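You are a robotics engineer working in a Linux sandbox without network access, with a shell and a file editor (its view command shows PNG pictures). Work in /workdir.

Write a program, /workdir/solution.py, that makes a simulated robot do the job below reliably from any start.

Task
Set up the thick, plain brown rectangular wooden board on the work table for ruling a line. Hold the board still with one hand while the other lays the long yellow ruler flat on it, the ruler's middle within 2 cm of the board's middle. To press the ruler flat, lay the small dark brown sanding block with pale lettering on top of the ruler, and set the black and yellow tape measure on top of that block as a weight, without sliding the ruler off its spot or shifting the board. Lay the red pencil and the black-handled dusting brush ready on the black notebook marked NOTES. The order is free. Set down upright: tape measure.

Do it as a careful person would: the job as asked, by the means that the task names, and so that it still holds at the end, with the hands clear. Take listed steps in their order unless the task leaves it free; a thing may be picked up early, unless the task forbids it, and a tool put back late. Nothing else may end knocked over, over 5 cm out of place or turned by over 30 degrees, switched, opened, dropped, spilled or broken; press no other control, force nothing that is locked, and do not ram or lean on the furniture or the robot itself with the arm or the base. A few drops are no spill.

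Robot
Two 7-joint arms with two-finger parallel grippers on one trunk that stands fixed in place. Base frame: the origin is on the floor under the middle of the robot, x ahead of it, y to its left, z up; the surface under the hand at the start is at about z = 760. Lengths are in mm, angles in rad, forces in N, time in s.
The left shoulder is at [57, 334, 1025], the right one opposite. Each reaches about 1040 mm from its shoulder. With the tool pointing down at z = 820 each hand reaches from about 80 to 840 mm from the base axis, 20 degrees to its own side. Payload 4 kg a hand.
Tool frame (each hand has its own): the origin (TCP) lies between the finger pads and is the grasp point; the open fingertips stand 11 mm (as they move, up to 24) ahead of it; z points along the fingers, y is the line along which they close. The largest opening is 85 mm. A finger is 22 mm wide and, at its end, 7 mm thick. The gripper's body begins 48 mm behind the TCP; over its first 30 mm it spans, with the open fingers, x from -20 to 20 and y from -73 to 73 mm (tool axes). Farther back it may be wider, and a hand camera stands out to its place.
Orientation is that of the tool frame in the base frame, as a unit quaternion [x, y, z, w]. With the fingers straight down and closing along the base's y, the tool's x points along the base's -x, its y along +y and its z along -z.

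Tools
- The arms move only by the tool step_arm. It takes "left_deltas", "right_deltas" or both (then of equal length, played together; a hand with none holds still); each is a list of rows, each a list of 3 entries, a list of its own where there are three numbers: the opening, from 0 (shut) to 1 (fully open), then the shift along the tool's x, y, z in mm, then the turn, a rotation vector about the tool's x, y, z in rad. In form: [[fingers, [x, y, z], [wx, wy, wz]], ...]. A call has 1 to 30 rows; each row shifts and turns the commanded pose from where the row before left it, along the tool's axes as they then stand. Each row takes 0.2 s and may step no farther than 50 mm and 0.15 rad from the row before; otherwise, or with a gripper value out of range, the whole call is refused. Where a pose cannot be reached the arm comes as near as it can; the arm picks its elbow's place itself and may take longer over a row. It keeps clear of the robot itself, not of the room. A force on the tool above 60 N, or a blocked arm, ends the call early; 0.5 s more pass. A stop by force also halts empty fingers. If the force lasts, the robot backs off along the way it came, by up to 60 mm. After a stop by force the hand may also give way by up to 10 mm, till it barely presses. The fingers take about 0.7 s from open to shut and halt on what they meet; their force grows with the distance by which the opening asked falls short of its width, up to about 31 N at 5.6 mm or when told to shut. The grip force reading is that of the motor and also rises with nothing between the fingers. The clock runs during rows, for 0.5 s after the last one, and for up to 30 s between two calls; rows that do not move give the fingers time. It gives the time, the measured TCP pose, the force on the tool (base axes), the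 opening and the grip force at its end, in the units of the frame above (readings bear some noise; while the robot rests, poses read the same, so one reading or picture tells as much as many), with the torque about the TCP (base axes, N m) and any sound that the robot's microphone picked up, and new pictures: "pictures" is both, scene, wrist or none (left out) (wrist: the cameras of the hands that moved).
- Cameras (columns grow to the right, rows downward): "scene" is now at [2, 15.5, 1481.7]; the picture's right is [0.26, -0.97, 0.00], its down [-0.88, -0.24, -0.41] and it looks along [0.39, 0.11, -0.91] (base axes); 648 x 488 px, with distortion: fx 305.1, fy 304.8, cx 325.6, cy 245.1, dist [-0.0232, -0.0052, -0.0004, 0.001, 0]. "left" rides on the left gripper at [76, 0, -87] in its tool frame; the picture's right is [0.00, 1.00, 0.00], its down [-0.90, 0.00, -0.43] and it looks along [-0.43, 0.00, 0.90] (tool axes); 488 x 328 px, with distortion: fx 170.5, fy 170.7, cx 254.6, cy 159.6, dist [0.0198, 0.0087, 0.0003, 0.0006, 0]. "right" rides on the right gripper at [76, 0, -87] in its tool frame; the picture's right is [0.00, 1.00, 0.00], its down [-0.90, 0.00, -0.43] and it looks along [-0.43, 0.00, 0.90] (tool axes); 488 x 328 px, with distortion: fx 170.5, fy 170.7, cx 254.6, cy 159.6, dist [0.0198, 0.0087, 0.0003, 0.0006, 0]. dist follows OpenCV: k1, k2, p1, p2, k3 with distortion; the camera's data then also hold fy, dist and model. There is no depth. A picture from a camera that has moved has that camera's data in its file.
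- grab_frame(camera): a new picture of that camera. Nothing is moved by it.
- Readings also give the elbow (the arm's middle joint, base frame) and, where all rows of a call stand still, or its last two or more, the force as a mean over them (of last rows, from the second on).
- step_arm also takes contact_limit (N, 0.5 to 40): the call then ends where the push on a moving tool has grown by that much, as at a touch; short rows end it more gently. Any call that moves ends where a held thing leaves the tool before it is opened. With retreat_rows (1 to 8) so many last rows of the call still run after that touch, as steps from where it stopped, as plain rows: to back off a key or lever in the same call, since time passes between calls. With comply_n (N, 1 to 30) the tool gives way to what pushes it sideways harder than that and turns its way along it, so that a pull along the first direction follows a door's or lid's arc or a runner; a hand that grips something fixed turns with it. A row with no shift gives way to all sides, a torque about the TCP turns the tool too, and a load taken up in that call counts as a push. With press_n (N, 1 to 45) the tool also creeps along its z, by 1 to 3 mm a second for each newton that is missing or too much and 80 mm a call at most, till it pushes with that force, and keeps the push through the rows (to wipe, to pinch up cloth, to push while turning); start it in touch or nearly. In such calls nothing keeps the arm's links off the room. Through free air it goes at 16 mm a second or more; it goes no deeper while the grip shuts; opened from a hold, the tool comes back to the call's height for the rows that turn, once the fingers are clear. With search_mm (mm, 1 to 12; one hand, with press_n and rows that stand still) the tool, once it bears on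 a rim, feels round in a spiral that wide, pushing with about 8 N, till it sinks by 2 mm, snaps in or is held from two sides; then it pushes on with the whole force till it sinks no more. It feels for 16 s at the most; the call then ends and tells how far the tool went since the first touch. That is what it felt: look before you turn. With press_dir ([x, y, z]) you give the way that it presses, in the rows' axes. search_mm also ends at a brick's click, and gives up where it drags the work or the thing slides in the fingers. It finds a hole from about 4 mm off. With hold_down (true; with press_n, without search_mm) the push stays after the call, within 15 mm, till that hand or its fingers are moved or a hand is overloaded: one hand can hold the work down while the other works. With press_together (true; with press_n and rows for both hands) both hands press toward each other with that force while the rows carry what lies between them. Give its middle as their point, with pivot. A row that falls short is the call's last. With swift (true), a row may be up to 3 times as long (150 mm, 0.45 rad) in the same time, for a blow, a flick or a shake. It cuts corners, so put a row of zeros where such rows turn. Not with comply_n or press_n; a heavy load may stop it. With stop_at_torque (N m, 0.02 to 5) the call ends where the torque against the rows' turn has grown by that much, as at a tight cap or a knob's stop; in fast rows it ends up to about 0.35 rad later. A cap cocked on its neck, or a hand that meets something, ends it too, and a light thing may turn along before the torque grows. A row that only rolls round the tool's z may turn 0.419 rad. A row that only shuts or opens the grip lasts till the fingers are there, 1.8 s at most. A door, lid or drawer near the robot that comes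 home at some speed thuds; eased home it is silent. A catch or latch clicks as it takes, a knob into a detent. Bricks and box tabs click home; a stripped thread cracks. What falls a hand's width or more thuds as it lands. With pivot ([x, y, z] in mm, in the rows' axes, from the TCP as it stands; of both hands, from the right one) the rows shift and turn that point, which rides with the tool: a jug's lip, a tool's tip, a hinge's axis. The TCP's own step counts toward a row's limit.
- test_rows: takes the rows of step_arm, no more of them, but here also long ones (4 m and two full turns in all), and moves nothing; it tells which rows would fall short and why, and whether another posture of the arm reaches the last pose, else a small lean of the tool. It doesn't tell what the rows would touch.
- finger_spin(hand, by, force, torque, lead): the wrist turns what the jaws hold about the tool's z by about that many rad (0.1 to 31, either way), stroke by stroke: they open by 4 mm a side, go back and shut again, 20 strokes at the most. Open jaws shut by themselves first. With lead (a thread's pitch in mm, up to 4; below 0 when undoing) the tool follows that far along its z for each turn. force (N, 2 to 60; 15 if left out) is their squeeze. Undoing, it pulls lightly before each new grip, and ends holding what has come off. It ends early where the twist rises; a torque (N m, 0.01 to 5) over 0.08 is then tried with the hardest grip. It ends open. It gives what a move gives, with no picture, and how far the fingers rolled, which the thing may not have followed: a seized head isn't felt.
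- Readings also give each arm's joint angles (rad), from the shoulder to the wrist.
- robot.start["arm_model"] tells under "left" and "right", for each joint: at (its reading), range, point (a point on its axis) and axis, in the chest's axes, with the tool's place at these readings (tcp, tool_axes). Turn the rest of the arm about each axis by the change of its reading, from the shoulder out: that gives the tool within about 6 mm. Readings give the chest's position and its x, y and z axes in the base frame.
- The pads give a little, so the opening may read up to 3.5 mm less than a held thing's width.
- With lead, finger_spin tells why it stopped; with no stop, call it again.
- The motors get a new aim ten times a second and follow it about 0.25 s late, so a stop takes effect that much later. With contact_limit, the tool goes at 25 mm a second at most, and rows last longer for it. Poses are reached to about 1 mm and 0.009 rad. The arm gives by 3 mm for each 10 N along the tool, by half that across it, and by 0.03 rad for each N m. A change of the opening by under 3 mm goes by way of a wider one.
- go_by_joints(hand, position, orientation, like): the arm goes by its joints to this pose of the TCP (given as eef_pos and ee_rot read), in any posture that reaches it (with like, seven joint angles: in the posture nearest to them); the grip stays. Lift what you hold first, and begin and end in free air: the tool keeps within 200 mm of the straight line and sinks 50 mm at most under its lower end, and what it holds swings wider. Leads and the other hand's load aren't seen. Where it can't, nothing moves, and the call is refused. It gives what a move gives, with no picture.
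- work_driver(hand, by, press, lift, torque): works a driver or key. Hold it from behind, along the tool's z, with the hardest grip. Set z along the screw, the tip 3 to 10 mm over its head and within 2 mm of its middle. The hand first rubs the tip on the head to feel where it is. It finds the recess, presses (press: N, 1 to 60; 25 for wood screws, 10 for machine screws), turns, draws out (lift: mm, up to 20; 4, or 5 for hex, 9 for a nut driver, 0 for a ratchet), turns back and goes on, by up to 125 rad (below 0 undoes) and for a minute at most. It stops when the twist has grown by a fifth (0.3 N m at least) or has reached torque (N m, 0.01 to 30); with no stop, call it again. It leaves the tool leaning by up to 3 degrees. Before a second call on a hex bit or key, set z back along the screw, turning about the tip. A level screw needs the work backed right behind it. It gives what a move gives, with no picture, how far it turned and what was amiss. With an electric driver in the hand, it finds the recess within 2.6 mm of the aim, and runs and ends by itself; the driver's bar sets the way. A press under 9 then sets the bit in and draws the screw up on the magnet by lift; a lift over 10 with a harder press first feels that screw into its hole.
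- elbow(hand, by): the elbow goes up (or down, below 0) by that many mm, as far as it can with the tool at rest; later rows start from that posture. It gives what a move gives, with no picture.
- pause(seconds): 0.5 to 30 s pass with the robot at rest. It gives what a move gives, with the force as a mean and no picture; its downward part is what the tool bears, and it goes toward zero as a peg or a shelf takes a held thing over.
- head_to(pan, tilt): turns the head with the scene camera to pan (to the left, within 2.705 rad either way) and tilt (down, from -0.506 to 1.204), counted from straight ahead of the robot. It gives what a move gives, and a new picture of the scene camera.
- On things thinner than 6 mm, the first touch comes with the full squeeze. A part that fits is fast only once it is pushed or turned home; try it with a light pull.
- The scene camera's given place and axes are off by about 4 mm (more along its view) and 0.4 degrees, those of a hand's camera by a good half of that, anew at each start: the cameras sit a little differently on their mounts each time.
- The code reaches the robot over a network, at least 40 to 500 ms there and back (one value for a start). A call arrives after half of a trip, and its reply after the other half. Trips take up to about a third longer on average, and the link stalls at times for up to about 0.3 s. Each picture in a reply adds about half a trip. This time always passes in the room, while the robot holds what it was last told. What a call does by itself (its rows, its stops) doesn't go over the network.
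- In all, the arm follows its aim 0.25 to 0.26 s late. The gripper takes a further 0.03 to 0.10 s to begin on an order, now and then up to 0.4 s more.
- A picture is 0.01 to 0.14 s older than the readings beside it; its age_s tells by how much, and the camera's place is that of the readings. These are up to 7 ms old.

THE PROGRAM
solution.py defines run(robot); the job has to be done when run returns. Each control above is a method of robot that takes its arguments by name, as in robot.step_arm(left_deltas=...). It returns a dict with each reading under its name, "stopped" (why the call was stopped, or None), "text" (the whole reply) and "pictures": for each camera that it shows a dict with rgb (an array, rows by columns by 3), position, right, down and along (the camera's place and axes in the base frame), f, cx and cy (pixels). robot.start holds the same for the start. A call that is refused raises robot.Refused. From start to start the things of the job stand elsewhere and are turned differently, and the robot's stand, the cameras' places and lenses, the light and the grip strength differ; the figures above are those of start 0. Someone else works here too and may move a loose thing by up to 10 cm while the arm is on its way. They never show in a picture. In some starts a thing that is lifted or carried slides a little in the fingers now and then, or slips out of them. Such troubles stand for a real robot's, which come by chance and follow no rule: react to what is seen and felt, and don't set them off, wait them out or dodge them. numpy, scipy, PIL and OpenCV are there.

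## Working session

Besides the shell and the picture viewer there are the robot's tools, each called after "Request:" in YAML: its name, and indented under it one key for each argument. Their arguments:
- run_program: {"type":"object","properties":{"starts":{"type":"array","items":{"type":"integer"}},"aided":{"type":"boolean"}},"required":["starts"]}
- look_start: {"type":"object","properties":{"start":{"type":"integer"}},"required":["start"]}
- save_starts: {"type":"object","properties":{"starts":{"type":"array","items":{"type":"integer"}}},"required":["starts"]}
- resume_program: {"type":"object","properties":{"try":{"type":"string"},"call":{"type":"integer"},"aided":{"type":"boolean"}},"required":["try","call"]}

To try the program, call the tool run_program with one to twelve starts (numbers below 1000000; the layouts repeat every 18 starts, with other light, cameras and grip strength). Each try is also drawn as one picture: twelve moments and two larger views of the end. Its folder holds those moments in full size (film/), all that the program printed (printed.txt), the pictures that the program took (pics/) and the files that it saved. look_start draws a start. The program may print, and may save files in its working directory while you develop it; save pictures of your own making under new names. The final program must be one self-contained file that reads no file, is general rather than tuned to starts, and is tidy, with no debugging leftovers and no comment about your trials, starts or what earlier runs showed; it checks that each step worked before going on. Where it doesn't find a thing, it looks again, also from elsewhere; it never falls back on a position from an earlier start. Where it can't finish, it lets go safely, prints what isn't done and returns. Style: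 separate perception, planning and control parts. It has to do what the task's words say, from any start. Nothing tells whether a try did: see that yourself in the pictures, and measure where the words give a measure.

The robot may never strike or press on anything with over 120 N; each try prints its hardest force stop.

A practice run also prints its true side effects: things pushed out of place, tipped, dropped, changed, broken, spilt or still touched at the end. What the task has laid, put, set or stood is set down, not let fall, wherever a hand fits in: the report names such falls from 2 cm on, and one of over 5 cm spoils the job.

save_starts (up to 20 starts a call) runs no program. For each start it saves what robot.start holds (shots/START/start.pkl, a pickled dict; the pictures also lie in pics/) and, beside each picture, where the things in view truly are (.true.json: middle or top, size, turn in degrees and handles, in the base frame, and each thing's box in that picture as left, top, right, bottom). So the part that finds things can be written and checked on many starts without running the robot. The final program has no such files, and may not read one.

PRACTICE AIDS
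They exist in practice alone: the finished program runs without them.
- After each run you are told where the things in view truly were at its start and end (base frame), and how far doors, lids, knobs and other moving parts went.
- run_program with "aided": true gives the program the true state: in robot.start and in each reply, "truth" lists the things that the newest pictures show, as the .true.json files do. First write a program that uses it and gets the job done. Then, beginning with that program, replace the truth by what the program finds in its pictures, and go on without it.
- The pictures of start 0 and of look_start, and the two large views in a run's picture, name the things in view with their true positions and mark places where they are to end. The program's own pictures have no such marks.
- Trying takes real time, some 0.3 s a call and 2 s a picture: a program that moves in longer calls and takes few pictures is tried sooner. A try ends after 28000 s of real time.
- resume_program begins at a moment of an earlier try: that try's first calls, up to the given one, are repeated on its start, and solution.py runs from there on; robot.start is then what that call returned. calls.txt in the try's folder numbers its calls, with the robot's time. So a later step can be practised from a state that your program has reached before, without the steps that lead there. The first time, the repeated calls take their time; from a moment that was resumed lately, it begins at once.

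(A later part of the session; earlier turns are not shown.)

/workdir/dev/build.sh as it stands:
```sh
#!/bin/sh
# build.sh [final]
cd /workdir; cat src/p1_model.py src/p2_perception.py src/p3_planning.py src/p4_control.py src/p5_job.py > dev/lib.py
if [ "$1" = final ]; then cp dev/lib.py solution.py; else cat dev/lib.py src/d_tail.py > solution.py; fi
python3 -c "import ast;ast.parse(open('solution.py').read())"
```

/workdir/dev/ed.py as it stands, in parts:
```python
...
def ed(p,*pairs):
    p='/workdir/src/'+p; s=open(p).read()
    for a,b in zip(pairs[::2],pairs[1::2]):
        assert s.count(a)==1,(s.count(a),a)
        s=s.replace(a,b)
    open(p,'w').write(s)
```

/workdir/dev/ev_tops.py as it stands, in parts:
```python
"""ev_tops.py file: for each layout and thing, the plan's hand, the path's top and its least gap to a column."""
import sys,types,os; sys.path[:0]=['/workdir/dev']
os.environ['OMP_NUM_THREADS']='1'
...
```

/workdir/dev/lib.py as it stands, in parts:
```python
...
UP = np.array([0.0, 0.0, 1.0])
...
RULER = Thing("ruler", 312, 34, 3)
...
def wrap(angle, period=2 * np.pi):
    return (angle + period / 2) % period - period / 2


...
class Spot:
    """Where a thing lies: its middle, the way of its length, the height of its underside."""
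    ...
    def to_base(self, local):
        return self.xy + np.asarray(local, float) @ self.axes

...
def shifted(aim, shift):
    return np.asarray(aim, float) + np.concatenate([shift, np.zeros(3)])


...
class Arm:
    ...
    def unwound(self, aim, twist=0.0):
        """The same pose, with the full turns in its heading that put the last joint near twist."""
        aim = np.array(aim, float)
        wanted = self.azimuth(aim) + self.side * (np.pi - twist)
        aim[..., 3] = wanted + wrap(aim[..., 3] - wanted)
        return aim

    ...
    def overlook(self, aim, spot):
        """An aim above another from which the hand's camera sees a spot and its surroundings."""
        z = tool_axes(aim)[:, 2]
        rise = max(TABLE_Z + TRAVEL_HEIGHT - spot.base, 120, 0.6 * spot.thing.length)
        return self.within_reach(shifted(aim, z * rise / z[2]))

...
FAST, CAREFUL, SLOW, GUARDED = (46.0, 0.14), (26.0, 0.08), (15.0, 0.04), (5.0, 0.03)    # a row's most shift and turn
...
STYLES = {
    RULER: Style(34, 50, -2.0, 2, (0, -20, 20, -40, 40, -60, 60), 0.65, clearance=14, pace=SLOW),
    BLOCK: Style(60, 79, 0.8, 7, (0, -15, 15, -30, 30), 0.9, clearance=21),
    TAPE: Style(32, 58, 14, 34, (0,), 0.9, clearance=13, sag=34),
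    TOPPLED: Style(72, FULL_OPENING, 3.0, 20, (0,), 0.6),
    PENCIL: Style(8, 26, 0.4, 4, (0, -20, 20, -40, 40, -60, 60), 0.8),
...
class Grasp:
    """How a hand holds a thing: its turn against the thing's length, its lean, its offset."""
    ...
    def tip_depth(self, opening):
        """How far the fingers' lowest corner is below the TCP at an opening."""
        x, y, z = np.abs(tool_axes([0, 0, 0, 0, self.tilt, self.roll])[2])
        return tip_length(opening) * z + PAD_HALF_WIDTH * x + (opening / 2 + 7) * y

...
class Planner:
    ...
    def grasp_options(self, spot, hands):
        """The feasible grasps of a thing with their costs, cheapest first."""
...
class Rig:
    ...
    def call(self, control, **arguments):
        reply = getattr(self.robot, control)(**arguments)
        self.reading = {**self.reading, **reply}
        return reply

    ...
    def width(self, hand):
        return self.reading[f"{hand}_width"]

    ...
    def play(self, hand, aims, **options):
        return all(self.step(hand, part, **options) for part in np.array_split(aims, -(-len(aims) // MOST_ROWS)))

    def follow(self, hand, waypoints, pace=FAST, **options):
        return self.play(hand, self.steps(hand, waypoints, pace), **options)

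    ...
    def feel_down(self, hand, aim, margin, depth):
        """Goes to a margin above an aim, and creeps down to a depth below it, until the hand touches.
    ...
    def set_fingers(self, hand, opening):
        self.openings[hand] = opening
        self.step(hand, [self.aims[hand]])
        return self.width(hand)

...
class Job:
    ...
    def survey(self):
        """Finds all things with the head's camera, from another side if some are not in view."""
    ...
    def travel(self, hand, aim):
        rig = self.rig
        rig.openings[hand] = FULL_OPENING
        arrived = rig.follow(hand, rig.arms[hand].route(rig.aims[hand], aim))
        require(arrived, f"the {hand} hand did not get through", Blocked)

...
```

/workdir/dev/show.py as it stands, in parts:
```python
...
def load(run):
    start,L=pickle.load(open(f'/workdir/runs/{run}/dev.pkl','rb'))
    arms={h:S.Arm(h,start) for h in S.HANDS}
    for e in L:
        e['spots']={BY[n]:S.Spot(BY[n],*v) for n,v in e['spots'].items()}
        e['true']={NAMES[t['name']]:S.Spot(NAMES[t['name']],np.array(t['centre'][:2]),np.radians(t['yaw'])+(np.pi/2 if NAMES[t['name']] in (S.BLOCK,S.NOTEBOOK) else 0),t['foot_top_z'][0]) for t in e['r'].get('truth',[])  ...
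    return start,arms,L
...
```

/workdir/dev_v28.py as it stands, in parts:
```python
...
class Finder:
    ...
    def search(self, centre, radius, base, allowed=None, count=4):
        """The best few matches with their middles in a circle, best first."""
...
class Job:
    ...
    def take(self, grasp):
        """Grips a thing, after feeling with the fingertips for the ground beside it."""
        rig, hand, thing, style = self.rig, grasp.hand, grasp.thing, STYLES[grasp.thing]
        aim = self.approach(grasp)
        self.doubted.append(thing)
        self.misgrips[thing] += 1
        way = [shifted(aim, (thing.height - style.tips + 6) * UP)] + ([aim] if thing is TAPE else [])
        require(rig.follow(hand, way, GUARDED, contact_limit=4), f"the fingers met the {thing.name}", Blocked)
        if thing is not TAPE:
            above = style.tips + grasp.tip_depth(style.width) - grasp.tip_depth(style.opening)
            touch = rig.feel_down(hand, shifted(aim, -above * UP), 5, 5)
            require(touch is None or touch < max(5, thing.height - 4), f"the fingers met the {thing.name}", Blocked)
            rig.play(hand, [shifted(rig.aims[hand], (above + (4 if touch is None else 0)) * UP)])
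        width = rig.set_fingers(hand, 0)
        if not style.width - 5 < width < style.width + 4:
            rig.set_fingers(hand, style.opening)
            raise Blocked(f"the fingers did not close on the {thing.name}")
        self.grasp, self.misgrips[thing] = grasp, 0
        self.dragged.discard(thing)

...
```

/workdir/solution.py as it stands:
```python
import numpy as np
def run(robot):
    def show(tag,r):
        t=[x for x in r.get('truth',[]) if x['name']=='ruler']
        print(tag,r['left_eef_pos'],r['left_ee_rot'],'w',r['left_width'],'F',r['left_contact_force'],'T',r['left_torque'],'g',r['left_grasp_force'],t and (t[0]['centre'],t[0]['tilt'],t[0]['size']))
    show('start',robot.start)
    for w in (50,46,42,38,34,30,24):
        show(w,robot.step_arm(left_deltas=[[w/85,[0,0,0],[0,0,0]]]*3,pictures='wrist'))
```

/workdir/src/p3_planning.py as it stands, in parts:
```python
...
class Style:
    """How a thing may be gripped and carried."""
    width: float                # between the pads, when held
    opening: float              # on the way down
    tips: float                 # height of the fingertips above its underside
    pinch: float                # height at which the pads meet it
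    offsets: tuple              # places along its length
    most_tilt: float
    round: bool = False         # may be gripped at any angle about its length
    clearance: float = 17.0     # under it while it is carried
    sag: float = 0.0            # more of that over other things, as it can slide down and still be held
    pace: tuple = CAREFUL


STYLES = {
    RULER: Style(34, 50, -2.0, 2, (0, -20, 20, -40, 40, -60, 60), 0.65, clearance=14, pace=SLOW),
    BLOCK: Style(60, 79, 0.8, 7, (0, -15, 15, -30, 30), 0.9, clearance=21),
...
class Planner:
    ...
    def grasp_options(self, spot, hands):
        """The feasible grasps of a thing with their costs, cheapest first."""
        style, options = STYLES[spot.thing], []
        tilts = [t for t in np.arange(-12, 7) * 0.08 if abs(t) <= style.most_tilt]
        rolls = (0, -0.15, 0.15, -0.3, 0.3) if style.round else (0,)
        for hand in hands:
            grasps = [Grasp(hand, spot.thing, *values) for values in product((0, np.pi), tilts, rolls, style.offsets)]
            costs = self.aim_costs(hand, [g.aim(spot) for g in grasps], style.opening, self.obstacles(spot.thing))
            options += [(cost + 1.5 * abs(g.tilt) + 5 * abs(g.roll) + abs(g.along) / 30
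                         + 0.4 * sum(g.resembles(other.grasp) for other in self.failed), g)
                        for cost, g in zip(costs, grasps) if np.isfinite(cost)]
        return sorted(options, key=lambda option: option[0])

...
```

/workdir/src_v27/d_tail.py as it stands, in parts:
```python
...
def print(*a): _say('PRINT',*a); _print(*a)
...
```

```bash
cd /workdir; cat src/x_ruler.py; cat > src/x_squeeze.py <<'E'


# ---- practice only: repeated ruler grips at different squeezes ----
def run(robot):
    job = Job(robot); rig = job.rig; hand = "left"; arm = rig.arms[hand]; style = STYLES[RULER]
    job.survey(); rng = np.random.default_rng(1); home = job.scene.spots[RULER]
    def truth():
        for t in rig.call("grab_frame", camera=hand).get("truth", []):
            if t["name"] == "ruler":
                return Spot(RULER, np.array(t["centre"][:2]), home.yaw + wrap(np.radians(t["yaw"]) - home.yaw, np.pi))
    turn = job.planner.grasp_options(home, [hand])[0][1].turn
    grasp = Grasp(hand, RULER, turn, 0, 0, 0)
    job.travel(hand, arm.overlook(grasp.aim(home), home)); spot = truth(); out = []
    for n, (tilt, off) in enumerate(product((0, 0.08, 0.24, -0.16), (4, -4, 0))):
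        for ask in np.roll([0, 29.5, 31.0], n):
            grasp = Grasp(hand, RULER, turn, tilt, 0, 0)
            aim = arm.unwound(grasp.aim(replace(spot, xy=spot.to_base([0, off]))))
            rig.openings[hand] = style.opening
            rig.follow(hand, [shifted(aim, 12 * UP)], CAREFUL)
            above = style.tips + grasp.tip_depth(style.width) - grasp.tip_depth(style.opening)
            touch = rig.feel_down(hand, shifted(aim, -above * UP), 4, 5)
            rig.play(hand, [shifted(rig.aims[hand], above * UP)])
            w = rig.set_fingers(hand, ask); g = rig.reading["left_grasp_force"]; res = "miss"
            if w > 32:
                target = arm.unwound(grasp.aim(home)); up = shifted(rig.aims[hand], 14 * UP)
                rig.follow(hand, [up, shifted(up, [0, 40, 0]) + [0, 0, 0, 0.15, 0, 0], shifted(up, [0, -40, 0]) - [0, 0, 0, 0.15, 0, 0], shifted(target, 14 * UP)], SLOW)
                res = "ok" if rig.width(hand) > 32 else "DROP"
                g2 = rig.reading["left_grasp_force"]
                if res == "ok": rig.feel_down(hand, shifted(target, 2 * UP), 4, 8)
            rig.set_fingers(hand, style.opening)
            rig.follow(hand, [shifted(rig.aims[hand], 30 * UP)], CAREFUL)
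            spot = truth()
            out.append((ask, res)); open("squeeze.txt", "a").write(f"{tilt} {off} ask {ask} touch {touch and round(touch, 1)} w {w} g {g} {res} t {rig.reading['clock']}\n")
    print(sorted(Counter((float(a), r) for a, r in out).items()))
E
cat dev/lib.py src/x_squeeze.py > solution.py
```

```text
def run(robot):
    job=Job(robot); _ST['job']=job; _ST['n']=0; rig=job.rig; hand='left'; arm=rig.arms[hand]
    job.rest('right'); rig.turn_head(0.5,1.1)
    home=_truth(RULER)[0]; home=replace(home,xy=home.xy+[55,70],base=760.); first=True; out=[]
    for rep in range(5):
      for tilt,tips,ask in [(0.16,-2,0),(0.16,-2,31.5),(0.3,-2,0),(0.45,-2,0),(0,-2,31.5),(0.16,-4,0)]:
        spot=replace(_truth(RULER)[0],base=760.)
        g=Grasp(hand,RULER,0 if np.sin(spot.yaw)<0 else np.pi,tilt,0,0); aim=arm.unwound(g.aim(spot))
        if first: job.travel(hand,shifted(aim,40*UP)); first=False
        rig.openings[hand]=44
        rig.follow(hand,[shifted(aim,16*UP)])
        rise=g.tip_depth(34)-g.tip_depth(44)
        t=rig.feel_down(hand,shifted(aim,(2-rise)*UP),2,4)
        rig.play(hand,[shifted(rig.aims[hand],(tips+rise)*UP)])
        w=rig.set_fingers(hand,ask)
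        gf=rig.reading[hand+"_grasp_force"]; a=shifted(arm.unwound(g.aim(home)),26*UP); t0=rig.reading['clock']
        b=a+[50,40,0,0.2,0,0]; c=a+[-10,60,15,-0.1,0,0]
        ok=rig.follow(hand,[shifted(aim,26*UP),a,b,c,a,b,c,a,b,c,a],SLOW) and rig.width(hand)>31
        out.append(f"{tilt},{tips},{ask}:{'HELD' if ok else 'lost'} {rig.reading['clock']-t0:.0f}s {gf}N")
        if ok: rig.feel_down(hand,shifted(a,-24*UP),3,4)
        rig.set_fingers(hand,44); rig.follow(hand,[shifted(rig.aims[hand],14*UP)])
      _print(' | '.join(out)); out=[]
```

Request:
run_program:
  starts: [1032,1034,1036]
  aided: true

```text
start 1032: the program ran to its end; ended at 581 s after 393 calls; force stops 0; side effects: none; picture: runs/051_start1032/film.png
truly, at the start (base frame, mm): ruler middle [351.0, 556.0, 761.0], turned -90.0 degrees; mahogany blank middle [312.0, 95.0, 775.0], turned 12.0 degrees; sanding block middle [785.0, -280.0, 766.0], turned -86.0 degrees; tape measure middle [331.0, 243.0, 793.0], turned -41.0 degrees; pencil middle [401.0, -13.0, 764.0], turned -179.0 degrees; notebook middle [340.0, -158.0, 766.0], turned -101.0 degrees; dusting brush middle [647.0, 157.0, 771.0], turned -15.0 degrees; oil spray button middle [660.0, -150.0, 877.0], slid to -0.0 (shut 0.0, open 5.0); long hex key middle [635.0, 333.0, 766.0], turned -67.0 degrees; fretboard oil bottle middle [660.0, -150.0, 813.0], turned 175.0 degrees; wrench case lid middle [620.0, 357.0, 765.0], turned to 180.0 degrees (shut 0.0, open 180.0); long hex bit middle [675.0, 330.0, 783.0], turned -90.0 degrees; microfibre cloth middle [591.0, -94.0, 778.0], its own corners [[521.0, -35.0, 793.0], [537.0, -167.0, 763.0], [678.0, -109.0, 777.0], [642.0, -43.0, 786.0]], 43% lying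 open; guitar pick middle [619.0, 363.0, 764.0], turned -85.0 degrees; long hex bit middle [683.0, 330.0, 783.0], turned -90.0 degrees; long hex bit middle [691.0, 330.0, 783.0], turned -90.0 degrees
truly, at the end (base frame, mm): ruler middle [344.0, 550.0, 761.0], turned -90.0 degrees; mahogany blank middle [312.0, 95.0, 775.0], turned 12.0 degrees; sanding block middle [785.0, -280.0, 766.0], turned -86.0 degrees; tape measure middle [331.0, 243.0, 793.0], turned -41.0 degrees; pencil middle [401.0, -13.0, 764.0], turned -179.0 degrees; notebook middle [340.0, -158.0, 766.0], turned -101.0 degrees; dusting brush middle [647.0, 157.0, 771.0], turned -15.0 degrees; grey table runner middle [587.0, 520.0, 761.0], turned -93.0 degrees; winder chuck middle [604.0, 546.0, 785.0], turned to -0.0 degrees (shut 0.0, open 360.0); sanitiser lid middle [604.0, 474.0, 781.0], turned to -0.0 degrees (shut 0.0, open 100.0); sanitiser box middle [607.0, 474.0, 765.0], turned -90.0 degrees; sanitiser start button middle [632.0, 476.0, 787.0], slid to -0.0 (shut 0.0, open 1.0); string winder middle [676.0, 590.0, 784.0], turned 78.0 degrees; winder trigger middle [672.0, 581.0, 783.0], slid to -0.0 (shut 0.0, open 4.0); guitar pick middle [619.0, 363.0, 764.0], turned -85.0 degrees; wrench case lid middle [620.0, 357.0, 765.0], turned to 180.0 degrees (shut 0.0, open 180.0)
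truly, parts that move: oil spray button slides from 0 (shut) to 5 (open) mm: -0 at the start, -0 to -0 on the way, -0 at the end; wrench case lid turns from 0 (shut) to 180 (open) degrees: 180 at the start, 180 to 180 on the way, 180 at the end; sanitiser lid turns from 0 (shut) to 100 (open) degrees: -0 at the start, -0 to -0 on the way, -0 at the end; winder chuck turns from 0 (shut) to 360 (open) degrees: -0 at the start, -0 to -0 on the way, -0 at the end; file case lid turns from 0 (shut) to 180 (open) degrees: 180 at the start, 180 to 180 on the way, 180 at the end; sanitiser start button slides from 0 (shut) to 1 (open) mm: -0 at the start, -0 to -0 on the way, -0 at the end; winder trigger slides from 0 (shut) to 4 (open) mm: -0 at the start, -0 to -0 on the way, -0 at the end
[((0.0, 'ok'), 12), ((29.5, 'DROP'), 3), ((29.5, 'ok'), 9), ((31.0, 'DROP'), 2), ((31.0, 'ok'), 10)]

start 1034: the program ran to its end; ended at 292 s after 259 calls; force stops 0; side effects: none; picture: runs/051_start1034/film.png
truly, at the start (base frame, mm): ruler middle [848.0, 497.0, 761.0], turned -135.0 degrees; mahogany blank middle [674.0, 152.0, 775.0], turned -44.0 degrees; sanding block middle [746.0, -435.0, 766.0], turned -131.0 degrees; tape measure middle [682.0, 312.0, 793.0], turned 173.0 degrees; pencil middle [566.0, 135.0, 764.0], turned 139.0 degrees; notebook middle [538.0, -40.0, 766.0], turned 36.0 degrees; dusting brush middle [958.0, -28.0, 771.0], turned -60.0 degrees; oil spray button middle [750.0, -255.0, 877.0], slid to -0.0 (shut 0.0, open 5.0); microfibre cloth middle [741.0, -166.0, 778.0], its own corners [[732.0, -74.0, 793.0], [650.0, -179.0, 763.0], [792.0, -238.0, 777.0], [813.0, -166.0, 786.0]], 43% lying open; fretboard oil bottle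 middle [750.0, -255.0, 813.0], turned 130.0 degrees; wax block middle [794.0, -321.0, 770.0], turned -135.0 degrees; file case lid middle [855.0, -94.0, 763.0], turned to 180.0 degrees (shut 0.0, open 180.0); guitar pick middle [841.0, -318.0, 763.0], turned -75.0 degrees; radius gauge middle [858.0, -275.0, 765.0], turned -40.0 degrees; gauge wallet middle [889.0, -213.0, 761.0], turned -135.0 degrees; file case middle [896.0, -135.0, 766.0], turned -135.0 degrees
truly, at the end (base frame, mm): ruler middle [848.0, 497.0, 761.0], turned -135.0 degrees; mahogany blank middle [674.0, 152.0, 775.0], turned -44.0 degrees; sanding block middle [746.0, -435.0, 766.0], turned -131.0 degrees; tape measure middle [682.0, 312.0, 793.0], turned 173.0 degrees; pencil middle [566.0, 135.0, 764.0], turned 139.0 degrees; notebook middle [538.0, -40.0, 766.0], turned 36.0 degrees; dusting brush middle [958.0, -28.0, 771.0], turned -60.0 degrees; grey table runner middle [1172.0, 271.0, 761.0], turned -138.0 degrees; sanitiser lid middle [1151.0, 227.0, 781.0], turned to -0.0 degrees (shut 0.0, open 100.0); sanitiser box middle [1154.0, 225.0, 765.0], turned -135.0 degrees; winder chuck middle [1202.0, 278.0, 785.0], turned to -0.0 degrees (shut 0.0, open 360.0)
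truly, parts that move: oil spray button slides from 0 (shut) to 5 (open) mm: -0 at the start, -0 to -0 on the way, -0 at the end; file case lid turns from 0 (shut) to 180 (open) degrees: 180 at the start, 180 to 180 on the way, 180 at the end; sanitiser lid turns from 0 (shut) to 100 (open) degrees: -0 at the start, -0 to -0 on the way, -0 at the end; winder chuck turns from 0 (shut) to 360 (open) degrees: -0 at the start, -0 to -0 on the way, -0 at the end; wrench case lid turns from 0 (shut) to 180 (open) degrees: 180 at the start, 180 to 180 on the way, 180 at the end
[((0.0, 'miss'), 12), ((29.5, 'miss'), 12), ((31.0, 'miss'), 12)]

start 1036: the program ran to its end; ended at 375 s after 295 calls; force stops 0; side effects: stock ruler on the floor; stock ruler was dropped, not set down; ruler was let fall 75 cm into its place; picture: runs/051_start1036/film.png
truly, at the start (base frame, mm): ruler middle [309.0, 332.0, 761.0], turned -90.0 degrees; mahogany blank middle [385.0, 44.0, 775.0], turned 81.0 degrees; sanding block middle [885.0, -430.0, 766.0], turned -86.0 degrees; tape measure middle [439.0, 317.0, 793.0], turned -107.0 degrees; pencil middle [299.0, -206.0, 764.0], turned -94.0 degrees; notebook middle [490.0, -216.0, 766.0], turned 33.0 degrees; dusting brush middle [747.0, 7.0, 771.0], turned -15.0 degrees; wrench case lid middle [720.0, 207.0, 765.0], turned to 180.0 degrees (shut 0.0, open 180.0); guitar pick middle [719.0, 213.0, 764.0], turned -85.0 degrees; long hex key middle [735.0, 183.0, 766.0], turned -67.0 degrees; microfibre cloth middle [691.0, -244.0, 778.0], its own corners [[621.0, -185.0, 793.0], [637.0, -317.0, 763.0], [778.0, -259.0, 777.0], [742.0, -193.0, 786.0]], 43% lying open; sanitiser lid middle [704.0, 324.0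, 781.0], turned to -0.0 degrees (shut 0.0, open 100.0); oil spray button middle [760.0, -300.0, 877.0], slid to -0.0 (shut 0.0, open 5.0); sanitiser box middle [707.0, 324.0, 765.0], turned -90.0 degrees; long hex bit middle [775.0, 180.0, 783.0], turned -90.0 degrees; sanitiser start button middle [732.0, 326.0, 787.0], slid to -0.0 (shut 0.0, open 1.0)
truly, at the end (base frame, mm): ruler middle [215.0, 384.0, 1.0], turned 142.0 degrees; mahogany blank middle [385.0, 44.0, 775.0], turned 81.0 degrees; sanding block middle [885.0, -430.0, 766.0], turned -86.0 degrees; tape measure middle [439.0, 317.0, 793.0], turned -107.0 degrees; pencil middle [299.0, -206.0, 764.0], turned -94.0 degrees; notebook middle [490.0, -216.0, 766.0], turned 33.0 degrees; dusting brush middle [747.0, 7.0, 771.0], turned -15.0 degrees
truly, parts that move: wrench case lid turns from 0 (shut) to 180 (open) degrees: 180 at the start, 180 to 180 on the way, 180 at the end; sanitiser lid turns from 0 (shut) to 100 (open) degrees: -0 at the start, -0 to -0 on the way, -0 at the end; oil spray button slides from 0 (shut) to 5 (open) mm: -0 at the start, -0 to -0 on the way, -0 at the end; sanitiser start button slides from 0 (shut) to 1 (open) mm: -0 at the start, -0 to -0 on the way, -0 at the end; file case lid turns from 0 (shut) to 180 (open) degrees: 180 at the start, 180 to 180 on the way, 180 at the end; winder chuck turns from 0 (shut) to 360 (open) degrees: -0 at the start, -0 to -0 on the way, -0 at the end
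[((0.0, 'miss'), 9), ((0.0, 'ok'), 3), ((29.5, 'miss'), 9), ((29.5, 'ok'), 3), ((31.0, 'DROP'), 1), ((31.0, 'miss'), 9), ((31.0, 'ok'), 2)]
```

```bash
cd /workdir; cp dev_v28.py solution.py; cat runs/051_start1032/squeeze.txt; head -12 runs/051_start1036/squeeze.txt; for r in 002 003 004 005 006 007 008 009 011; do for d in runs/${r}_*; do grep -l 'HELD' $d/printed.txt 2>/dev/null; done; done; grep -l HELD runs/*/printed.txt | xargs cat
```

```text
0 4 ask 0.0 touch 0.1 w 34.2 g 27.5 ok t 47.0
0 4 ask 29.5 touch 0.3 w 34.1 g 11.1 ok t 63.8
0 4 ask 31.0 touch 0.1 w 34.1 g 5.8 DROP t 76.0
0 -4 ask 31.0 touch 0.0 w 34.0 g 6.1 ok t 92.6
0 -4 ask 0.0 touch 0.3 w 34.2 g 28.1 ok t 108.0
0 -4 ask 29.5 touch 0.1 w 33.8 g 12.2 ok t 123.6
0 0 ask 29.5 touch 0.1 w 34.0 g 10.6 ok t 139.1
0 0 ask 31.0 touch 0.1 w 34.1 g 6.4 ok t 154.9
0 0 ask 0.0 touch 0.0 w 34.5 g 28.0 ok t 170.6
0.08 4 ask 0.0 touch 0.1 w 33.7 g 27.5 ok t 186.8
0.08 4 ask 29.5 touch 0.2 w 33.8 g 10.5 ok t 202.5
0.08 4 ask 31.0 touch 0.3 w 34.0 g 5.8 ok t 218.0
0.08 -4 ask 31.0 touch 0.1 w 33.6 g 5.3 ok t 233.5
0.08 -4 ask 0.0 touch 0.0 w 34.2 g 27.9 ok t 249.3
0.08 -4 ask 29.5 touch 0.2 w 34.3 g 10.6 ok t 265.9
0.08 0 ask 29.5 touch 0.0 w 33.8 g 11.4 DROP t 276.6
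0.08 0 ask 31.0 touch 0.0 w 33.7 g 6.6 ok t 292.4
0.08 0 ask 0.0 touch -0.1 w 33.9 g 28.1 ok t 306.4
0.24 4 ask 0.0 touch 0.2 w 34.0 g 26.8 ok t 322.7
0.24 4 ask 29.5 touch 0.0 w 34.1 g 11.1 ok t 338.5
0.24 4 ask 31.0 touch 0.2 w 34.0 g 6.9 ok t 353.9
0.24 -4 ask 31.0 touch 0.3 w 34.1 g 5.9 ok t 369.7
0.24 -4 ask 0.0 touch 0.0 w 34.0 g 28.1 ok t 385.6
0.24 -4 ask 29.5 touch 0.3 w 34.2 g 10.6 ok t 401.8
0.24 0 ask 29.5 touch 0.0 w 34.0 g 10.8 DROP t 413.4
0.24 0 ask 31.0 touch 0.2 w 34.1 g 7.7 ok t 429.1
0.24 0 ask 0.0 touch 0.2 w 33.8 g 27.7 ok t 444.5
-0.16 4 ask 0.0 touch 0.2 w 33.9 g 28.1 ok t 462.1
-0.16 4 ask 29.5 touch 0.1 w 33.9 g 10.7 ok t 477.9
-0.16 4 ask 31.0 touch 0.1 w 34.0 g 5.3 DROP t 488.3
-0.16 -4 ask 31.0 touch 0.1 w 34.1 g 6.1 ok t 504.3
-0.16 -4 ask 0.0 touch 0.1 w 33.9 g 27.9 ok t 520.6
-0.16 -4 ask 29.5 touch 0.0 w 33.8 g 11.1 ok t 536.8
-0.16 0 ask 29.5 touch 0.0 w 33.9 g 10.3 DROP t 549.2
-0.16 0 ask 31.0 touch 0.1 w 34.2 g 5.8 ok t 565.3
-0.16 0 ask 0.0 touch -0.1 w 34.0 g 26.7 ok t 581.0
0 4 ask 0.0 touch 0.0 w 33.9 g 40.0 ok t 48.8
0 4 ask 29.5 touch 0.2 w 33.9 g 19.3 ok t 65.2
0 4 ask 31.0 touch 0.0 w 34.4 g 11.7 DROP t 77.1
0 -4 ask 31.0 touch 0.0 w 34.1 g 9.6 ok t 93.8
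0 -4 ask 0.0 touch -0.2 w 34.2 g 40.1 ok t 110.1
0 -4 ask 29.5 touch 0.2 w 33.9 g 18.9 ok t 126.8
0 0 ask 29.5 touch 0.3 w 34.2 g 18.9 ok t 143.7
0 0 ask 31.0 touch 0.3 w 34.0 g 11.5 ok t 161.0
0 0 ask 0.0 touch -0.1 w 34.3 g 38.2 ok t 178.1
0.08 4 ask 0.0 touch 0.1 w 0.1 g 29.5 miss t 188.6
0.08 4 ask 29.5 touch 25.8 w 29.8 g 0.1 miss t 199.8
0.08 4 ask 31.0 touch 48.9 w 30.8 g 0.1 miss t 206.7
0.16,-2:HELD 13s w34 | 0,-2:HELD 12s w34 | 0.16,0.1:lost 4s w34 | 0,0.1:HELD 13s w34 | 0.45,-2:HELD 12s w34
0.16,-2:lost 4s w34 | 0,-2:HELD 13s w34 | 0.16,0.1:lost 2s w34 | 0,0.1:lost 1s w0 | 0.45,-2:HELD 12s w34
0.16,-2:HELD 12s w34 | 0,-2:lost 2s w34 | 0.16,0.1:lost 3s w34 | 0,0.1:lost 10s w34 | 0.45,-2:HELD 12s w34
0.16,-2:HELD 13s w34 | 0,-2:HELD 12s w34 | 0.16,0.1:HELD 12s w34 | 0,0.1:HELD 12s w34 | 0.45,-2:HELD 12s w34
0.16,-2:HELD 12s w34 | 0,-2:HELD 12s w34 | 0.16,0.1:HELD 12s w34 | 0,0.1:HELD 12s w34 | 0.45,-2:HELD 12s w34
0.16,-2:HELD 12s w34 | 0,-2:HELD 12s w34 | 0.16,0.1:HELD 12s w34 | 0,0.1:HELD 12s w34 | 0.45,-2:HELD 12s w34
0.16,-2,0:lost 4s 29.7N | 0.16,-2,31.5:lost 9s 11.6N | 0.3,-2,0:lost 8s 31.0N | 0.45,-2,0:HELD 13s 29.2N | 0,-2,31.5:HELD 12s 10.6N | 0.16,-4,0:HELD 12s 28.9N
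0.16,-2,0:HELD 12s 30.9N | 0.16,-2,31.5:HELD 12s 8.5N | 0.3,-2,0:HELD 12s 31.3N | 0.45,-2,0:lost 10s 29.7N | 0,-2,31.5:HELD 13s 8.3N | 0.16,-4,0:HELD 12s 30.3N
0.16,-2,0:HELD 12s 31.1N | 0.16,-2,31.5:HELD 13s 9.0N | 0.3,-2,0:lost 9s 30.8N | 0.45,-2,0:lost 3s 30.8N | 0,-2,31.5:HELD 12s 8.7N | 0.16,-4,0:lost 4s 30.6N
0.16,-2,0:HELD 13s 31.0N | 0.16,-2,31.5:HELD 12s 8.6N | 0.3,-2,0:HELD 12s 30.4N | 0.45,-2,0:lost 12s 30.8N | 0,-2,31.5:lost 3s 8.5N | 0.16,-4,0:HELD 13s 30.6N
0.16,-2,0:HELD 12s 30.7N | 0.16,-2,31.5:HELD 12s 11.5N | 0.3,-2,0:HELD 12s 30.7N | 0.45,-2,0:lost 4s 31.2N | 0,-2,31.5:HELD 13s 8.8N | 0.16,-4,0:lost 12s 30.1N
```

```bash
cd /workdir; cat > src/x_squeeze.py <<'E'


# ---- practice only: repeated ruler grips at different squeezes ----
def run(robot):
    job = Job(robot); rig = job.rig; hand = "left"; arm = rig.arms[hand]; style = STYLES[RULER]
    job.survey(); home = job.scene.spots[RULER]
    def truth():
        for t in rig.call("grab_frame", camera=hand).get("truth", []):
            if t["name"] == "ruler":
                return Spot(RULER, np.array(t["centre"][:2]), home.yaw + wrap(np.radians(t["yaw"]) - home.yaw, np.pi))
    turn = job.planner.grasp_options(home, [hand])[0][1].turn
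    grasp = Grasp(hand, RULER, turn, 0, 0, 0)
    job.travel(hand, arm.overlook(grasp.aim(home), home)); spot = truth(); out = []
    home = replace(spot, xy=spot.xy + [45, 0])
    def grip(tilt, off, tips, ask):
        grasp = Grasp(hand, RULER, turn, tilt, 0, 0)
        aim = arm.unwound(grasp.aim(replace(spot, xy=spot.xy + [off, 0])))
        rig.openings[hand] = style.opening
        rig.follow(hand, [shifted(aim, 10 * UP)], CAREFUL)
        above = style.tips + grasp.tip_depth(style.width) - grasp.tip_depth(style.opening)
        touch = rig.feel_down(hand, shifted(aim, -above * UP), 3, 5)
        rig.play(hand, [shifted(rig.aims[hand], (above + tips + 2) * UP)])
        w = rig.set_fingers(hand, ask)
        return touch, w, rig.reading["left_grasp_force"], rig.reading["left_contact_force"][2]
    def release():
        rig.set_fingers(hand, style.opening)
        rig.follow(hand, [shifted(rig.aims[hand], 14 * UP)], CAREFUL)
        return truth()
    for rep, tilt, tips, ask in product(range(6), (0.08, 0, 0.24), (-2, -4), (0, 28.5)):
        if np.linalg.norm(spot.xy - home.xy) > 11:
            if grip(0, 0, -2, 30)[1] > 32:
                there = shifted(rig.aims[hand], [*(home.xy - spot.xy), 0])
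                rig.follow(hand, [shifted(rig.aims[hand], 4 * UP), shifted(there, 4 * UP), shifted(there, 2 * UP)], SLOW)
            spot = release()
        off = 4 if spot.xy[0] < home.xy[0] else -4
        touch, w, g, f = grip(tilt, off, tips, ask); before = spot; spot = release()
        out.append(((ask, tips, tilt), w > 32))
        open("squeeze.txt", "a").write(f"tilt {tilt} off {off} tips {tips} ask {ask} touch {touch and round(touch, 1)} w {w} g {g} f {f} {'ok' if w > 32 else 'MISS'} moved {spot.xy - before.xy}\n")
    print({k: sum(not ok for kk, ok in out if kk == k) for k in sorted({k for k, _ in out})})
E
cat dev/lib.py src/x_squeeze.py > solution.py
```

```text
(no output)
```

Request:
run_program:
  starts: [1035,1036]
  aided: true

```text
start 1035: the program ran to its end; ended at 712 s after 637 calls; force stops 0; side effects: none; picture: runs/052_start1035/film.png
truly, at the start (base frame, mm): ruler middle [219.0, 538.0, 761.0], turned -90.0 degrees; mahogany blank middle [273.0, 156.0, 775.0], turned 157.0 degrees; sanding block middle [785.0, -280.0, 766.0], turned -86.0 degrees; tape measure middle [364.0, 484.0, 793.0], turned -24.0 degrees; pencil middle [320.0, -10.0, 764.0], turned 0.0 degrees; notebook middle [357.0, -157.0, 766.0], turned -14.0 degrees; dusting brush middle [647.0, 157.0, 771.0], turned -15.0 degrees; oil spray button middle [660.0, -150.0, 877.0], slid to -0.0 (shut 0.0, open 5.0); long hex key middle [635.0, 333.0, 766.0], turned -67.0 degrees; wrench case lid middle [620.0, 357.0, 765.0], turned to 180.0 degrees (shut 0.0, open 180.0); microfibre cloth middle [591.0, -94.0, 778.0], its own corners [[521.0, -35.0, 793.0], [537.0, -167.0, 763.0], [678.0, -109.0, 777.0], [642.0, -43.0, 786.0]], 43%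 lying open; guitar pick middle [619.0, 363.0, 764.0], turned -85.0 degrees; long hex bit middle [675.0, 330.0, 783.0], turned -90.0 degrees; long hex bit middle [683.0, 330.0, 783.0], turned -90.0 degrees; long hex bit middle [691.0, 330.0, 783.0], turned -90.0 degrees; fretboard oil bottle middle [660.0, -150.0, 813.0], turned 175.0 degrees
truly, at the end (base frame, mm): ruler middle [261.0, 540.0, 761.0], turned -89.0 degrees; mahogany blank middle [273.0, 156.0, 775.0], turned 157.0 degrees; sanding block middle [785.0, -280.0, 766.0], turned -86.0 degrees; tape measure middle [364.0, 484.0, 793.0], turned -24.0 degrees; pencil middle [320.0, -10.0, 764.0], turned 0.0 degrees; notebook middle [357.0, -157.0, 766.0], turned -14.0 degrees; dusting brush middle [647.0, 157.0, 771.0], turned -15.0 degrees; grey table runner middle [587.0, 520.0, 761.0], turned -93.0 degrees; winder chuck middle [604.0, 546.0, 785.0], turned to -0.0 degrees (shut 0.0, open 360.0); sanitiser lid middle [604.0, 474.0, 781.0], turned to -0.0 degrees (shut 0.0, open 100.0); sanitiser box middle [607.0, 474.0, 765.0], turned -90.0 degrees; sanitiser start button middle [632.0, 476.0, 787.0], slid to -0.0 (shut 0.0, open 1.0); guitar pick middle [619.0, 363.0, 764.0], turned -85.0 degrees; wrench case lid middle [620.0, 357.0, 765.0], turned to 180.0 degrees (shut 0.0, open 180.0); string winder middle [676.0, 590.0, 784.0], turned 78.0 degrees; winder trigger middle [672.0, 581.0, 783.0], slid to -0.0 (shut 0.0, open 4.0)
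truly, parts that move: oil spray button slides from 0 (shut) to 5 (open) mm: -0 at the start, -0 to -0 on the way, -0 at the end; wrench case lid turns from 0 (shut) to 180 (open) degrees: 180 at the start, 180 to 180 on the way, 180 at the end; sanitiser lid turns from 0 (shut) to 100 (open) degrees: -0 at the start, -0 to -0 on the way, -0 at the end; winder chuck turns from 0 (shut) to 360 (open) degrees: -0 at the start, -0 to -0 on the way, -0 at the end; file case lid turns from 0 (shut) to 180 (open) degrees: 180 at the start, 180 to 180 on the way, 180 at the end; sanitiser start button slides from 0 (shut) to 1 (open) mm: -0 at the start, -0 to -0 on the way, -0 at the end; winder trigger slides from 0 (shut) to 4 (open) mm: -0 at the start, -0 to -0 on the way, -0 at the end
{(0, -4, 0): 0, (0, -4, 0.08): 2, (0, -4, 0.24): 0, (0, -2, 0): 0, (0, -2, 0.08): 2, (0, -2, 0.24): 0, (28.5, -4, 0): 0, (28.5, -4, 0.08): 0, (28.5, -4, 0.24): 0, (28.5, -2, 0): 0, (28.5, -2, 0.08): 0, (28.5, -2, 0.24): 0}

start 1036: the program ran to its end; ended at 761 s after 647 calls; force stops 0; side effects: none; picture: runs/052_start1036/film.png
truly, at the start (base frame, mm): ruler middle [309.0, 332.0, 761.0], turned -90.0 degrees; mahogany blank middle [385.0, 44.0, 775.0], turned 81.0 degrees; sanding block middle [885.0, -430.0, 766.0], turned -86.0 degrees; tape measure middle [439.0, 317.0, 793.0], turned -107.0 degrees; pencil middle [299.0, -206.0, 764.0], turned -94.0 degrees; notebook middle [490.0, -216.0, 766.0], turned 33.0 degrees; dusting brush middle [747.0, 7.0, 771.0], turned -15.0 degrees; wrench case lid middle [720.0, 207.0, 765.0], turned to 180.0 degrees (shut 0.0, open 180.0); guitar pick middle [719.0, 213.0, 764.0], turned -85.0 degrees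; long hex key middle [735.0, 183.0, 766.0], turned -67.0 degrees; microfibre cloth middle [691.0, -244.0, 778.0], its own corners [[621.0, -185.0, 793.0], [637.0, -317.0, 763.0], [778.0, -259.0, 777.0], [742.0, -193.0, 786.0]], 43% lying open; sanitiser lid middle [704.0, 324.0, 781.0], turned to -0.0 degrees (shut 0.0, open 100.0); oil spray button middle [760.0, -300.0, 877.0], slid to -0.0 (shut 0.0, open 5.0); sanitiser box middle [707.0, 324.0, 765.0], turned -90.0 degrees; long hex bit middle [775.0, 180.0, 783.0], turned -90.0 degrees; sanitiser start button middle [732.0, 326.0, 787.0], slid to -0.0 (shut 0.0, open 1.0)
truly, at the end (base frame, mm): ruler middle [349.0, 333.0, 761.0], turned -96.0 degrees; mahogany blank middle [385.0, 44.0, 775.0], turned 81.0 degrees; sanding block middle [885.0, -430.0, 766.0], turned -86.0 degrees; tape measure middle [476.0, 310.0, 793.0], turned -103.0 degrees; pencil middle [299.0, -206.0, 764.0], turned -94.0 degrees; notebook middle [490.0, -216.0, 766.0], turned 33.0 degrees; dusting brush middle [747.0, 7.0, 771.0], turned -15.0 degrees; grey table runner middle [687.0, 370.0, 761.0], turned -93.0 degrees; sanitiser lid middle [704.0, 324.0, 781.0], turned to -0.0 degrees (shut 0.0, open 100.0); sanitiser box middle [707.0, 324.0, 765.0], turned -90.0 degrees; winder chuck middle [704.0, 396.0, 785.0], turned to -0.0 degrees (shut 0.0, open 360.0); sanitiser start button middle [732.0, 326.0, 787.0], slid to -0.0 (shut 0.0, open 1.0); guitar pick middle [719.0, 213.0, 764.0], turned -85.0 degrees; wrench case lid middle [720.0, 207.0, 765.0], turned to 180.0 degrees (shut 0.0, open 180.0); long hex key middle [735.0, 183.0, 766.0], turned -67.0 degrees; string winder middle [776.0, 440.0, 784.0], turned 78.0 degrees
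truly, parts that move: wrench case lid turns from 0 (shut) to 180 (open) degrees: 180 at the start, 180 to 180 on the way, 180 at the end; sanitiser lid turns from 0 (shut) to 100 (open) degrees: -0 at the start, -0 to -0 on the way, -0 at the end; oil spray button slides from 0 (shut) to 5 (open) mm: -0 at the start, -0 to -0 on the way, -0 at the end; sanitiser start button slides from 0 (shut) to 1 (open) mm: -0 at the start, -0 to -0 on the way, -0 at the end; file case lid turns from 0 (shut) to 180 (open) degrees: 180 at the start, 180 to 180 on the way, 180 at the end; winder chuck turns from 0 (shut) to 360 (open) degrees: -0 at the start, -0 to -0 on the way, -0 at the end
{(0, -4, 0): 0, (0, -4, 0.08): 2, (0, -4, 0.24): 0, (0, -2, 0): 0, (0, -2, 0.08): 2, (0, -2, 0.24): 0, (28.5, -4, 0): 0, (28.5, -4, 0.08): 1, (28.5, -4, 0.24): 0, (28.5, -2, 0): 0, (28.5, -2, 0.08): 0, (28.5, -2, 0.24): 0}
```

```bash
cd /workdir; cp dev_v28.py solution.py; grep -h MISS runs/052_*/squeeze.txt; python3 - <<'E'
import glob,re,collections,json,numpy as np
C=collections.defaultdict(collections.Counter)
for f in sorted(glob.glob('/workdir/runs/0[2-4]*/log.txt')):
    if 'x_' in open(f.replace('log.txt','solution.py')).read() or 'practice' in open(f.replace('log.txt','solution.py')).read(): pass
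    run=f.split('/')[-2]
    if run[:3] in ('020',): continue
    t=None
    for l in open(f):
        m=re.search(r'PLAN (\w+).*? (left|right) \[\s*(\S+)\s+(\S+)',l)
        if m:
            if t and st: C[t][st]+=1
            t=(m.group(1),round(abs(float(m.group(4))),2)); st=None
        if t and re.search(r'fingers \w+ 0 ->',l): st='held'
        if t and 'did not close' in l: st='miss'
        if t and 'slipped' in l: st='slip'
for k in sorted(C):
    if k[0] in ('ruler','pencil','sanding'): print(k,dict(C[k]))
for run,pics in (('047_start1038',['101_left']),('047_start1035',['112_left','144_left','176_left','206_left']),('047_start1032',['094_left','128_left','220_left']),('047_start1030',['092_left','128_left','505_left','544_left'])):
    for p in pics:
        j=json.load(open(f'/workdir/runs/{run}/pics/{p}.json')); a,d=np.array(j['along']),np.array(j['down']); z=0.9*a-0.43*d; x=-0.43*a-0.9*d
        print(run,p,round(float(np.arcsin(x[2])),2))
E
```

```text
tilt 0.08 off 4 tips -2 ask 0 touch 0.2 w 0.3 g 34.7 f 12.5 MISS moved [15.  2.]
tilt 0.08 off 4 tips -4 ask 0 touch 0.2 w 0.0 g 34.4 f 15.6 MISS moved [-23.   0.]
tilt 0.08 off -4 tips -2 ask 0 touch 0.3 w 0.0 g 34.7 f 13.8 MISS moved [-23.   0.]
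tilt 0.08 off 4 tips -4 ask 0 touch 0.1 w 0.2 g 34.6 f 17.8 MISS moved [-16.   1.]
tilt 0.08 off -4 tips -4 ask 0 touch 0.0 w 0.5 g 29.8 f 17.4 MISS moved [-30.   0.]
tilt 0.08 off -4 tips -4 ask 28.5 touch 0.2 w 28.9 g 0.2 f 4.5 MISS moved [-24.   0.]
tilt 0.08 off -4 tips -2 ask 0 touch 0.1 w 0.0 g 30.3 f 10.2 MISS moved [-32.   1.]
tilt 0.08 off 4 tips -2 ask 0 touch 0.1 w 0.0 g 29.9 f 12.8 MISS moved [-21.   1.]
tilt 0.08 off -4 tips -4 ask 0 touch 0.1 w 0.0 g 30.0 f 17.6 MISS moved [15. -1.]
('pencil', 0.0) {'held': 46, 'slip': 2, 'miss': 1}
('pencil', 0.08) {'held': 3}
('pencil', 0.16) {'held': 1}
('ruler', 0.0) {'held': 8, 'slip': 1}
('ruler', 0.08) {'held': 5, 'slip': 6, 'miss': 1}
('ruler', 0.16) {'slip': 7, 'held': 17}
('ruler', 0.24) {'held': 15, 'slip': 1}
('ruler', 0.32) {'held': 4, 'slip': 1}
('ruler', 0.4) {'slip': 2, 'held': 2}
('ruler', 0.48) {'held': 19, 'slip': 6, 'miss': 1}
('sanding', 0.0) {'miss': 3, 'held': 15, 'slip': 5}
('sanding', 0.08) {'held': 14, 'miss': 1, 'slip': 3}
('sanding', 0.16) {'held': 10, 'miss': 1, 'slip': 4}
('sanding', 0.24) {'held': 3, 'miss': 2, 'slip': 1}
('sanding', 0.32) {'held': 9, 'slip': 3}
('sanding', 0.4) {'held': 6, 'slip': 5}
('sanding', 0.48) {'held': 10, 'slip': 3}
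047_start1038 101_left 0.0
047_start1035 112_left -0.08
047_start1035 144_left -0.08
047_start1035 176_left -0.09
047_start1035 206_left -0.16
047_start1032 094_left -0.23
047_start1032 128_left -0.48
047_start1032 220_left -0.16
047_start1030 092_left -0.16
047_start1030 128_left -0.16
047_start1030 505_left -0.48
047_start1030 544_left -0.24
```

```bash
cd /workdir; cat > /tmp/e.py <<'E'
import sys; sys.path[:0]=['/workdir/dev']
from ed import ed
ed('p3_planning.py',
'''    most_tilt: float
''','''    most_tilt: float
    least_tilt: float = 0.0     # other than none, as pads that lean only a little can ride up on a thin edge
''',
'0.65, clearance=14, pace=SLOW)','0.65, least_tilt=0.2, clearance=14, pace=SLOW)',
'if abs(t) <= style.most_tilt]','if t == 0 or style.least_tilt <= abs(t) <= style.most_tilt]')
E
python3 /tmp/e.py && dev/build.sh && cp solution.py dev_v28.py; awk 'length>120' dev/lib.py; python3 dev/ev_tops.py dev/lib.py > /tmp/tops_new2.txt; paste <(grep -o 'rule [^|]*' /tmp/tops_new.txt) <(grep -o 'rule [^|]*' /tmp/tops_new2.txt); grep -c . /tmp/tops_new2.txt; diff <(sed 's/rule [^|]*//' /tmp/tops_new.txt) <(sed 's/rule [^|]*//' /tmp/tops_new2.txt)
```

```text
rule l 1.7 h51 g94 	rule l 1.7 h51 g94 
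rule l 1.4 h46 g99 	rule l 1.0 h45 g99 
rule l 1.0 h45 g99 	rule l 1.1 h45 g99 
rule l 2.7 h45 g45 	rule l 2.7 h45 g45 
rule l 2.4 h45 g36 	rule l 2.1 h45 g38 
rule l 2.0 h45 g45 	rule l 2.0 h45 g45 
rule l 2.5 h45 g43 	rule l 2.2 h45 g51 
rule l 1.1 h45 g99 	rule l 1.1 h45 g99 
rule l 1.9 h45 g99 	rule l 1.9 h45 g99 
rule l 2.9 h46 g43 	rule l 2.9 h46 g81 
rule l 2.6 h45 g99 	rule l 1.0 h45 g99 
rule l 3.4 h45 g99 	rule l 2.9 h45 g46 
rule l 2.2 h46 g99 	rule r 1.7 h45 g99 
rule l 2.4 h45 g99 	rule l 2.1 h45 g99 
rule l 1.0 h45 g99 	rule l 1.0 h45 g99 
rule l 2.5 h48 g99 	rule l 2.2 h48 g99 
rule l 1.2 h45 g99 	rule l 1.2 h45 g99 
rule l 1.5 h46 g99 	rule l 1.5 h46 g99 
18
10c10
<  9 | penc r 1.1 h30 g99 | dust l 0.4 h77 g99 | tape l 1.5 h13 g99 | | sand r 0.4 h81 g99 | tape l 0.3 h93 g99
---
>  9 | penc r 1.1 h30 g99 | dust l 0.4 h77 g99 | tape l 1.6 h13 g99 | | sand r 0.4 h81 g99 | tape l 0.3 h93 g99
12c12
< 11 | penc l 0.1 h30 g99 | dust l 0.3 h77 g99 | tape l 1.9 h13 g99 | | sand r 0.4 h81 g99 | tape l 0.4 h93 g99
---
> 11 | penc l 0.1 h30 g99 | dust l 0.3 h77 g99 | tape l 1.9 h13 g99 | | sand r 0.4 h81 g99 | tape l 0.3 h93 g99
```

```bash
cd /workdir; dev/build.sh final; cp solution.py final_v28.py; rm -rf src_v28; cp -r src src_v28; md5sum solution.py; grep -n 'truth\|pickle\|open(' solution.py; diff final_v27.py final_v28.py
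```

```text
70087b8520ba3c726714b74b11249547  solution.py
556a557
>     least_seen: float = 0.45    # the share of its parts that has to be in view
562c563
<     RULER: Look(ruler_parts, 8),
---
>     RULER: Look(ruler_parts, 8, least_seen=0.33),
933a935
>     least_tilt: float = 0.0     # other than none, as pads that lean only a little can ride up on a thin edge
941c943
<     RULER: Style(34, 44, -2.0, 2, (0, -20, 20, -40, 40, -60, 60), 0.65, clearance=14, pace=SLOW),
---
>     RULER: Style(34, 50, -2.0, 2, (0, -20, 20, -40, 40, -60, 60), 0.65, least_tilt=0.2, clearance=14, pace=SLOW),
1028a1031,1036
>     def columns(self):
>         return [Spot(COLUMN, arm.shoulder[:2], 0.0) for arm in self.arms.values()]
> 
>     def things(self, *leave_out):
>         return [spot for thing, spot in self.spots.items() if thing not in leave_out]
> 
1030,1031c1038
<         columns = [Spot(COLUMN, arm.shoulder[:2], 0.0) for arm in self.arms.values()]
<         return columns + [spot for thing, spot in self.spots.items() if thing not in leave_out]
---
>         return self.columns() + self.things(*leave_out)
1057c1064
<         tilts = [t for t in np.arange(-12, 7) * 0.08 if abs(t) <= style.most_tilt]
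---
>         tilts = [t for t in np.arange(-12, 7) * 0.08 if t == 0 or style.least_tilt <= abs(t) <= style.most_tilt]
1268a1276
>         self.columns = planner.columns()        # are passed by, never over
1277c1285
<         for spot in planner.obstacles(grasp.thing):
---
>         for spot in planner.things(grasp.thing):
1314a1323,1326
>         own = spheres[:, :len(self.probes)]
>         for column in self.columns:
>             gaps = (column.level_distance(own[..., :2]) - own[..., 3]).min(1)
>             costs += np.maximum(0, self.WIDE_MARGIN + 6 - gaps) ** 2 / 25
1506c1518
<     """A hand did not get where it should, which speaks against trying the same plan again."""
---
>     """A hand did not get to, or see, what it should, which speaks against trying the same plan again."""
1536,1537c1548,1550
<         bar = max(GOOD_FIT - 0.035 * self.misses[sighting.spot.thing], POOR_FIT)
<         return sighting.seen > 0.45 and sighting.fit > bar
---
>         thing = sighting.spot.thing
>         bar = max(GOOD_FIT - 0.035 * self.misses[thing], POOR_FIT)
>         return sighting.seen > LOOKS[thing].least_seen and sighting.fit > bar
1595c1608
<             raise Setback(f"the {spot.thing.name} is not where it was")
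---
>             raise Blocked(f"the {spot.thing.name} is not where it was")
1715c1728
<             raise Setback(f"the {thing.name} has moved")
---
>             raise Blocked(f"the {thing.name} has moved")
```

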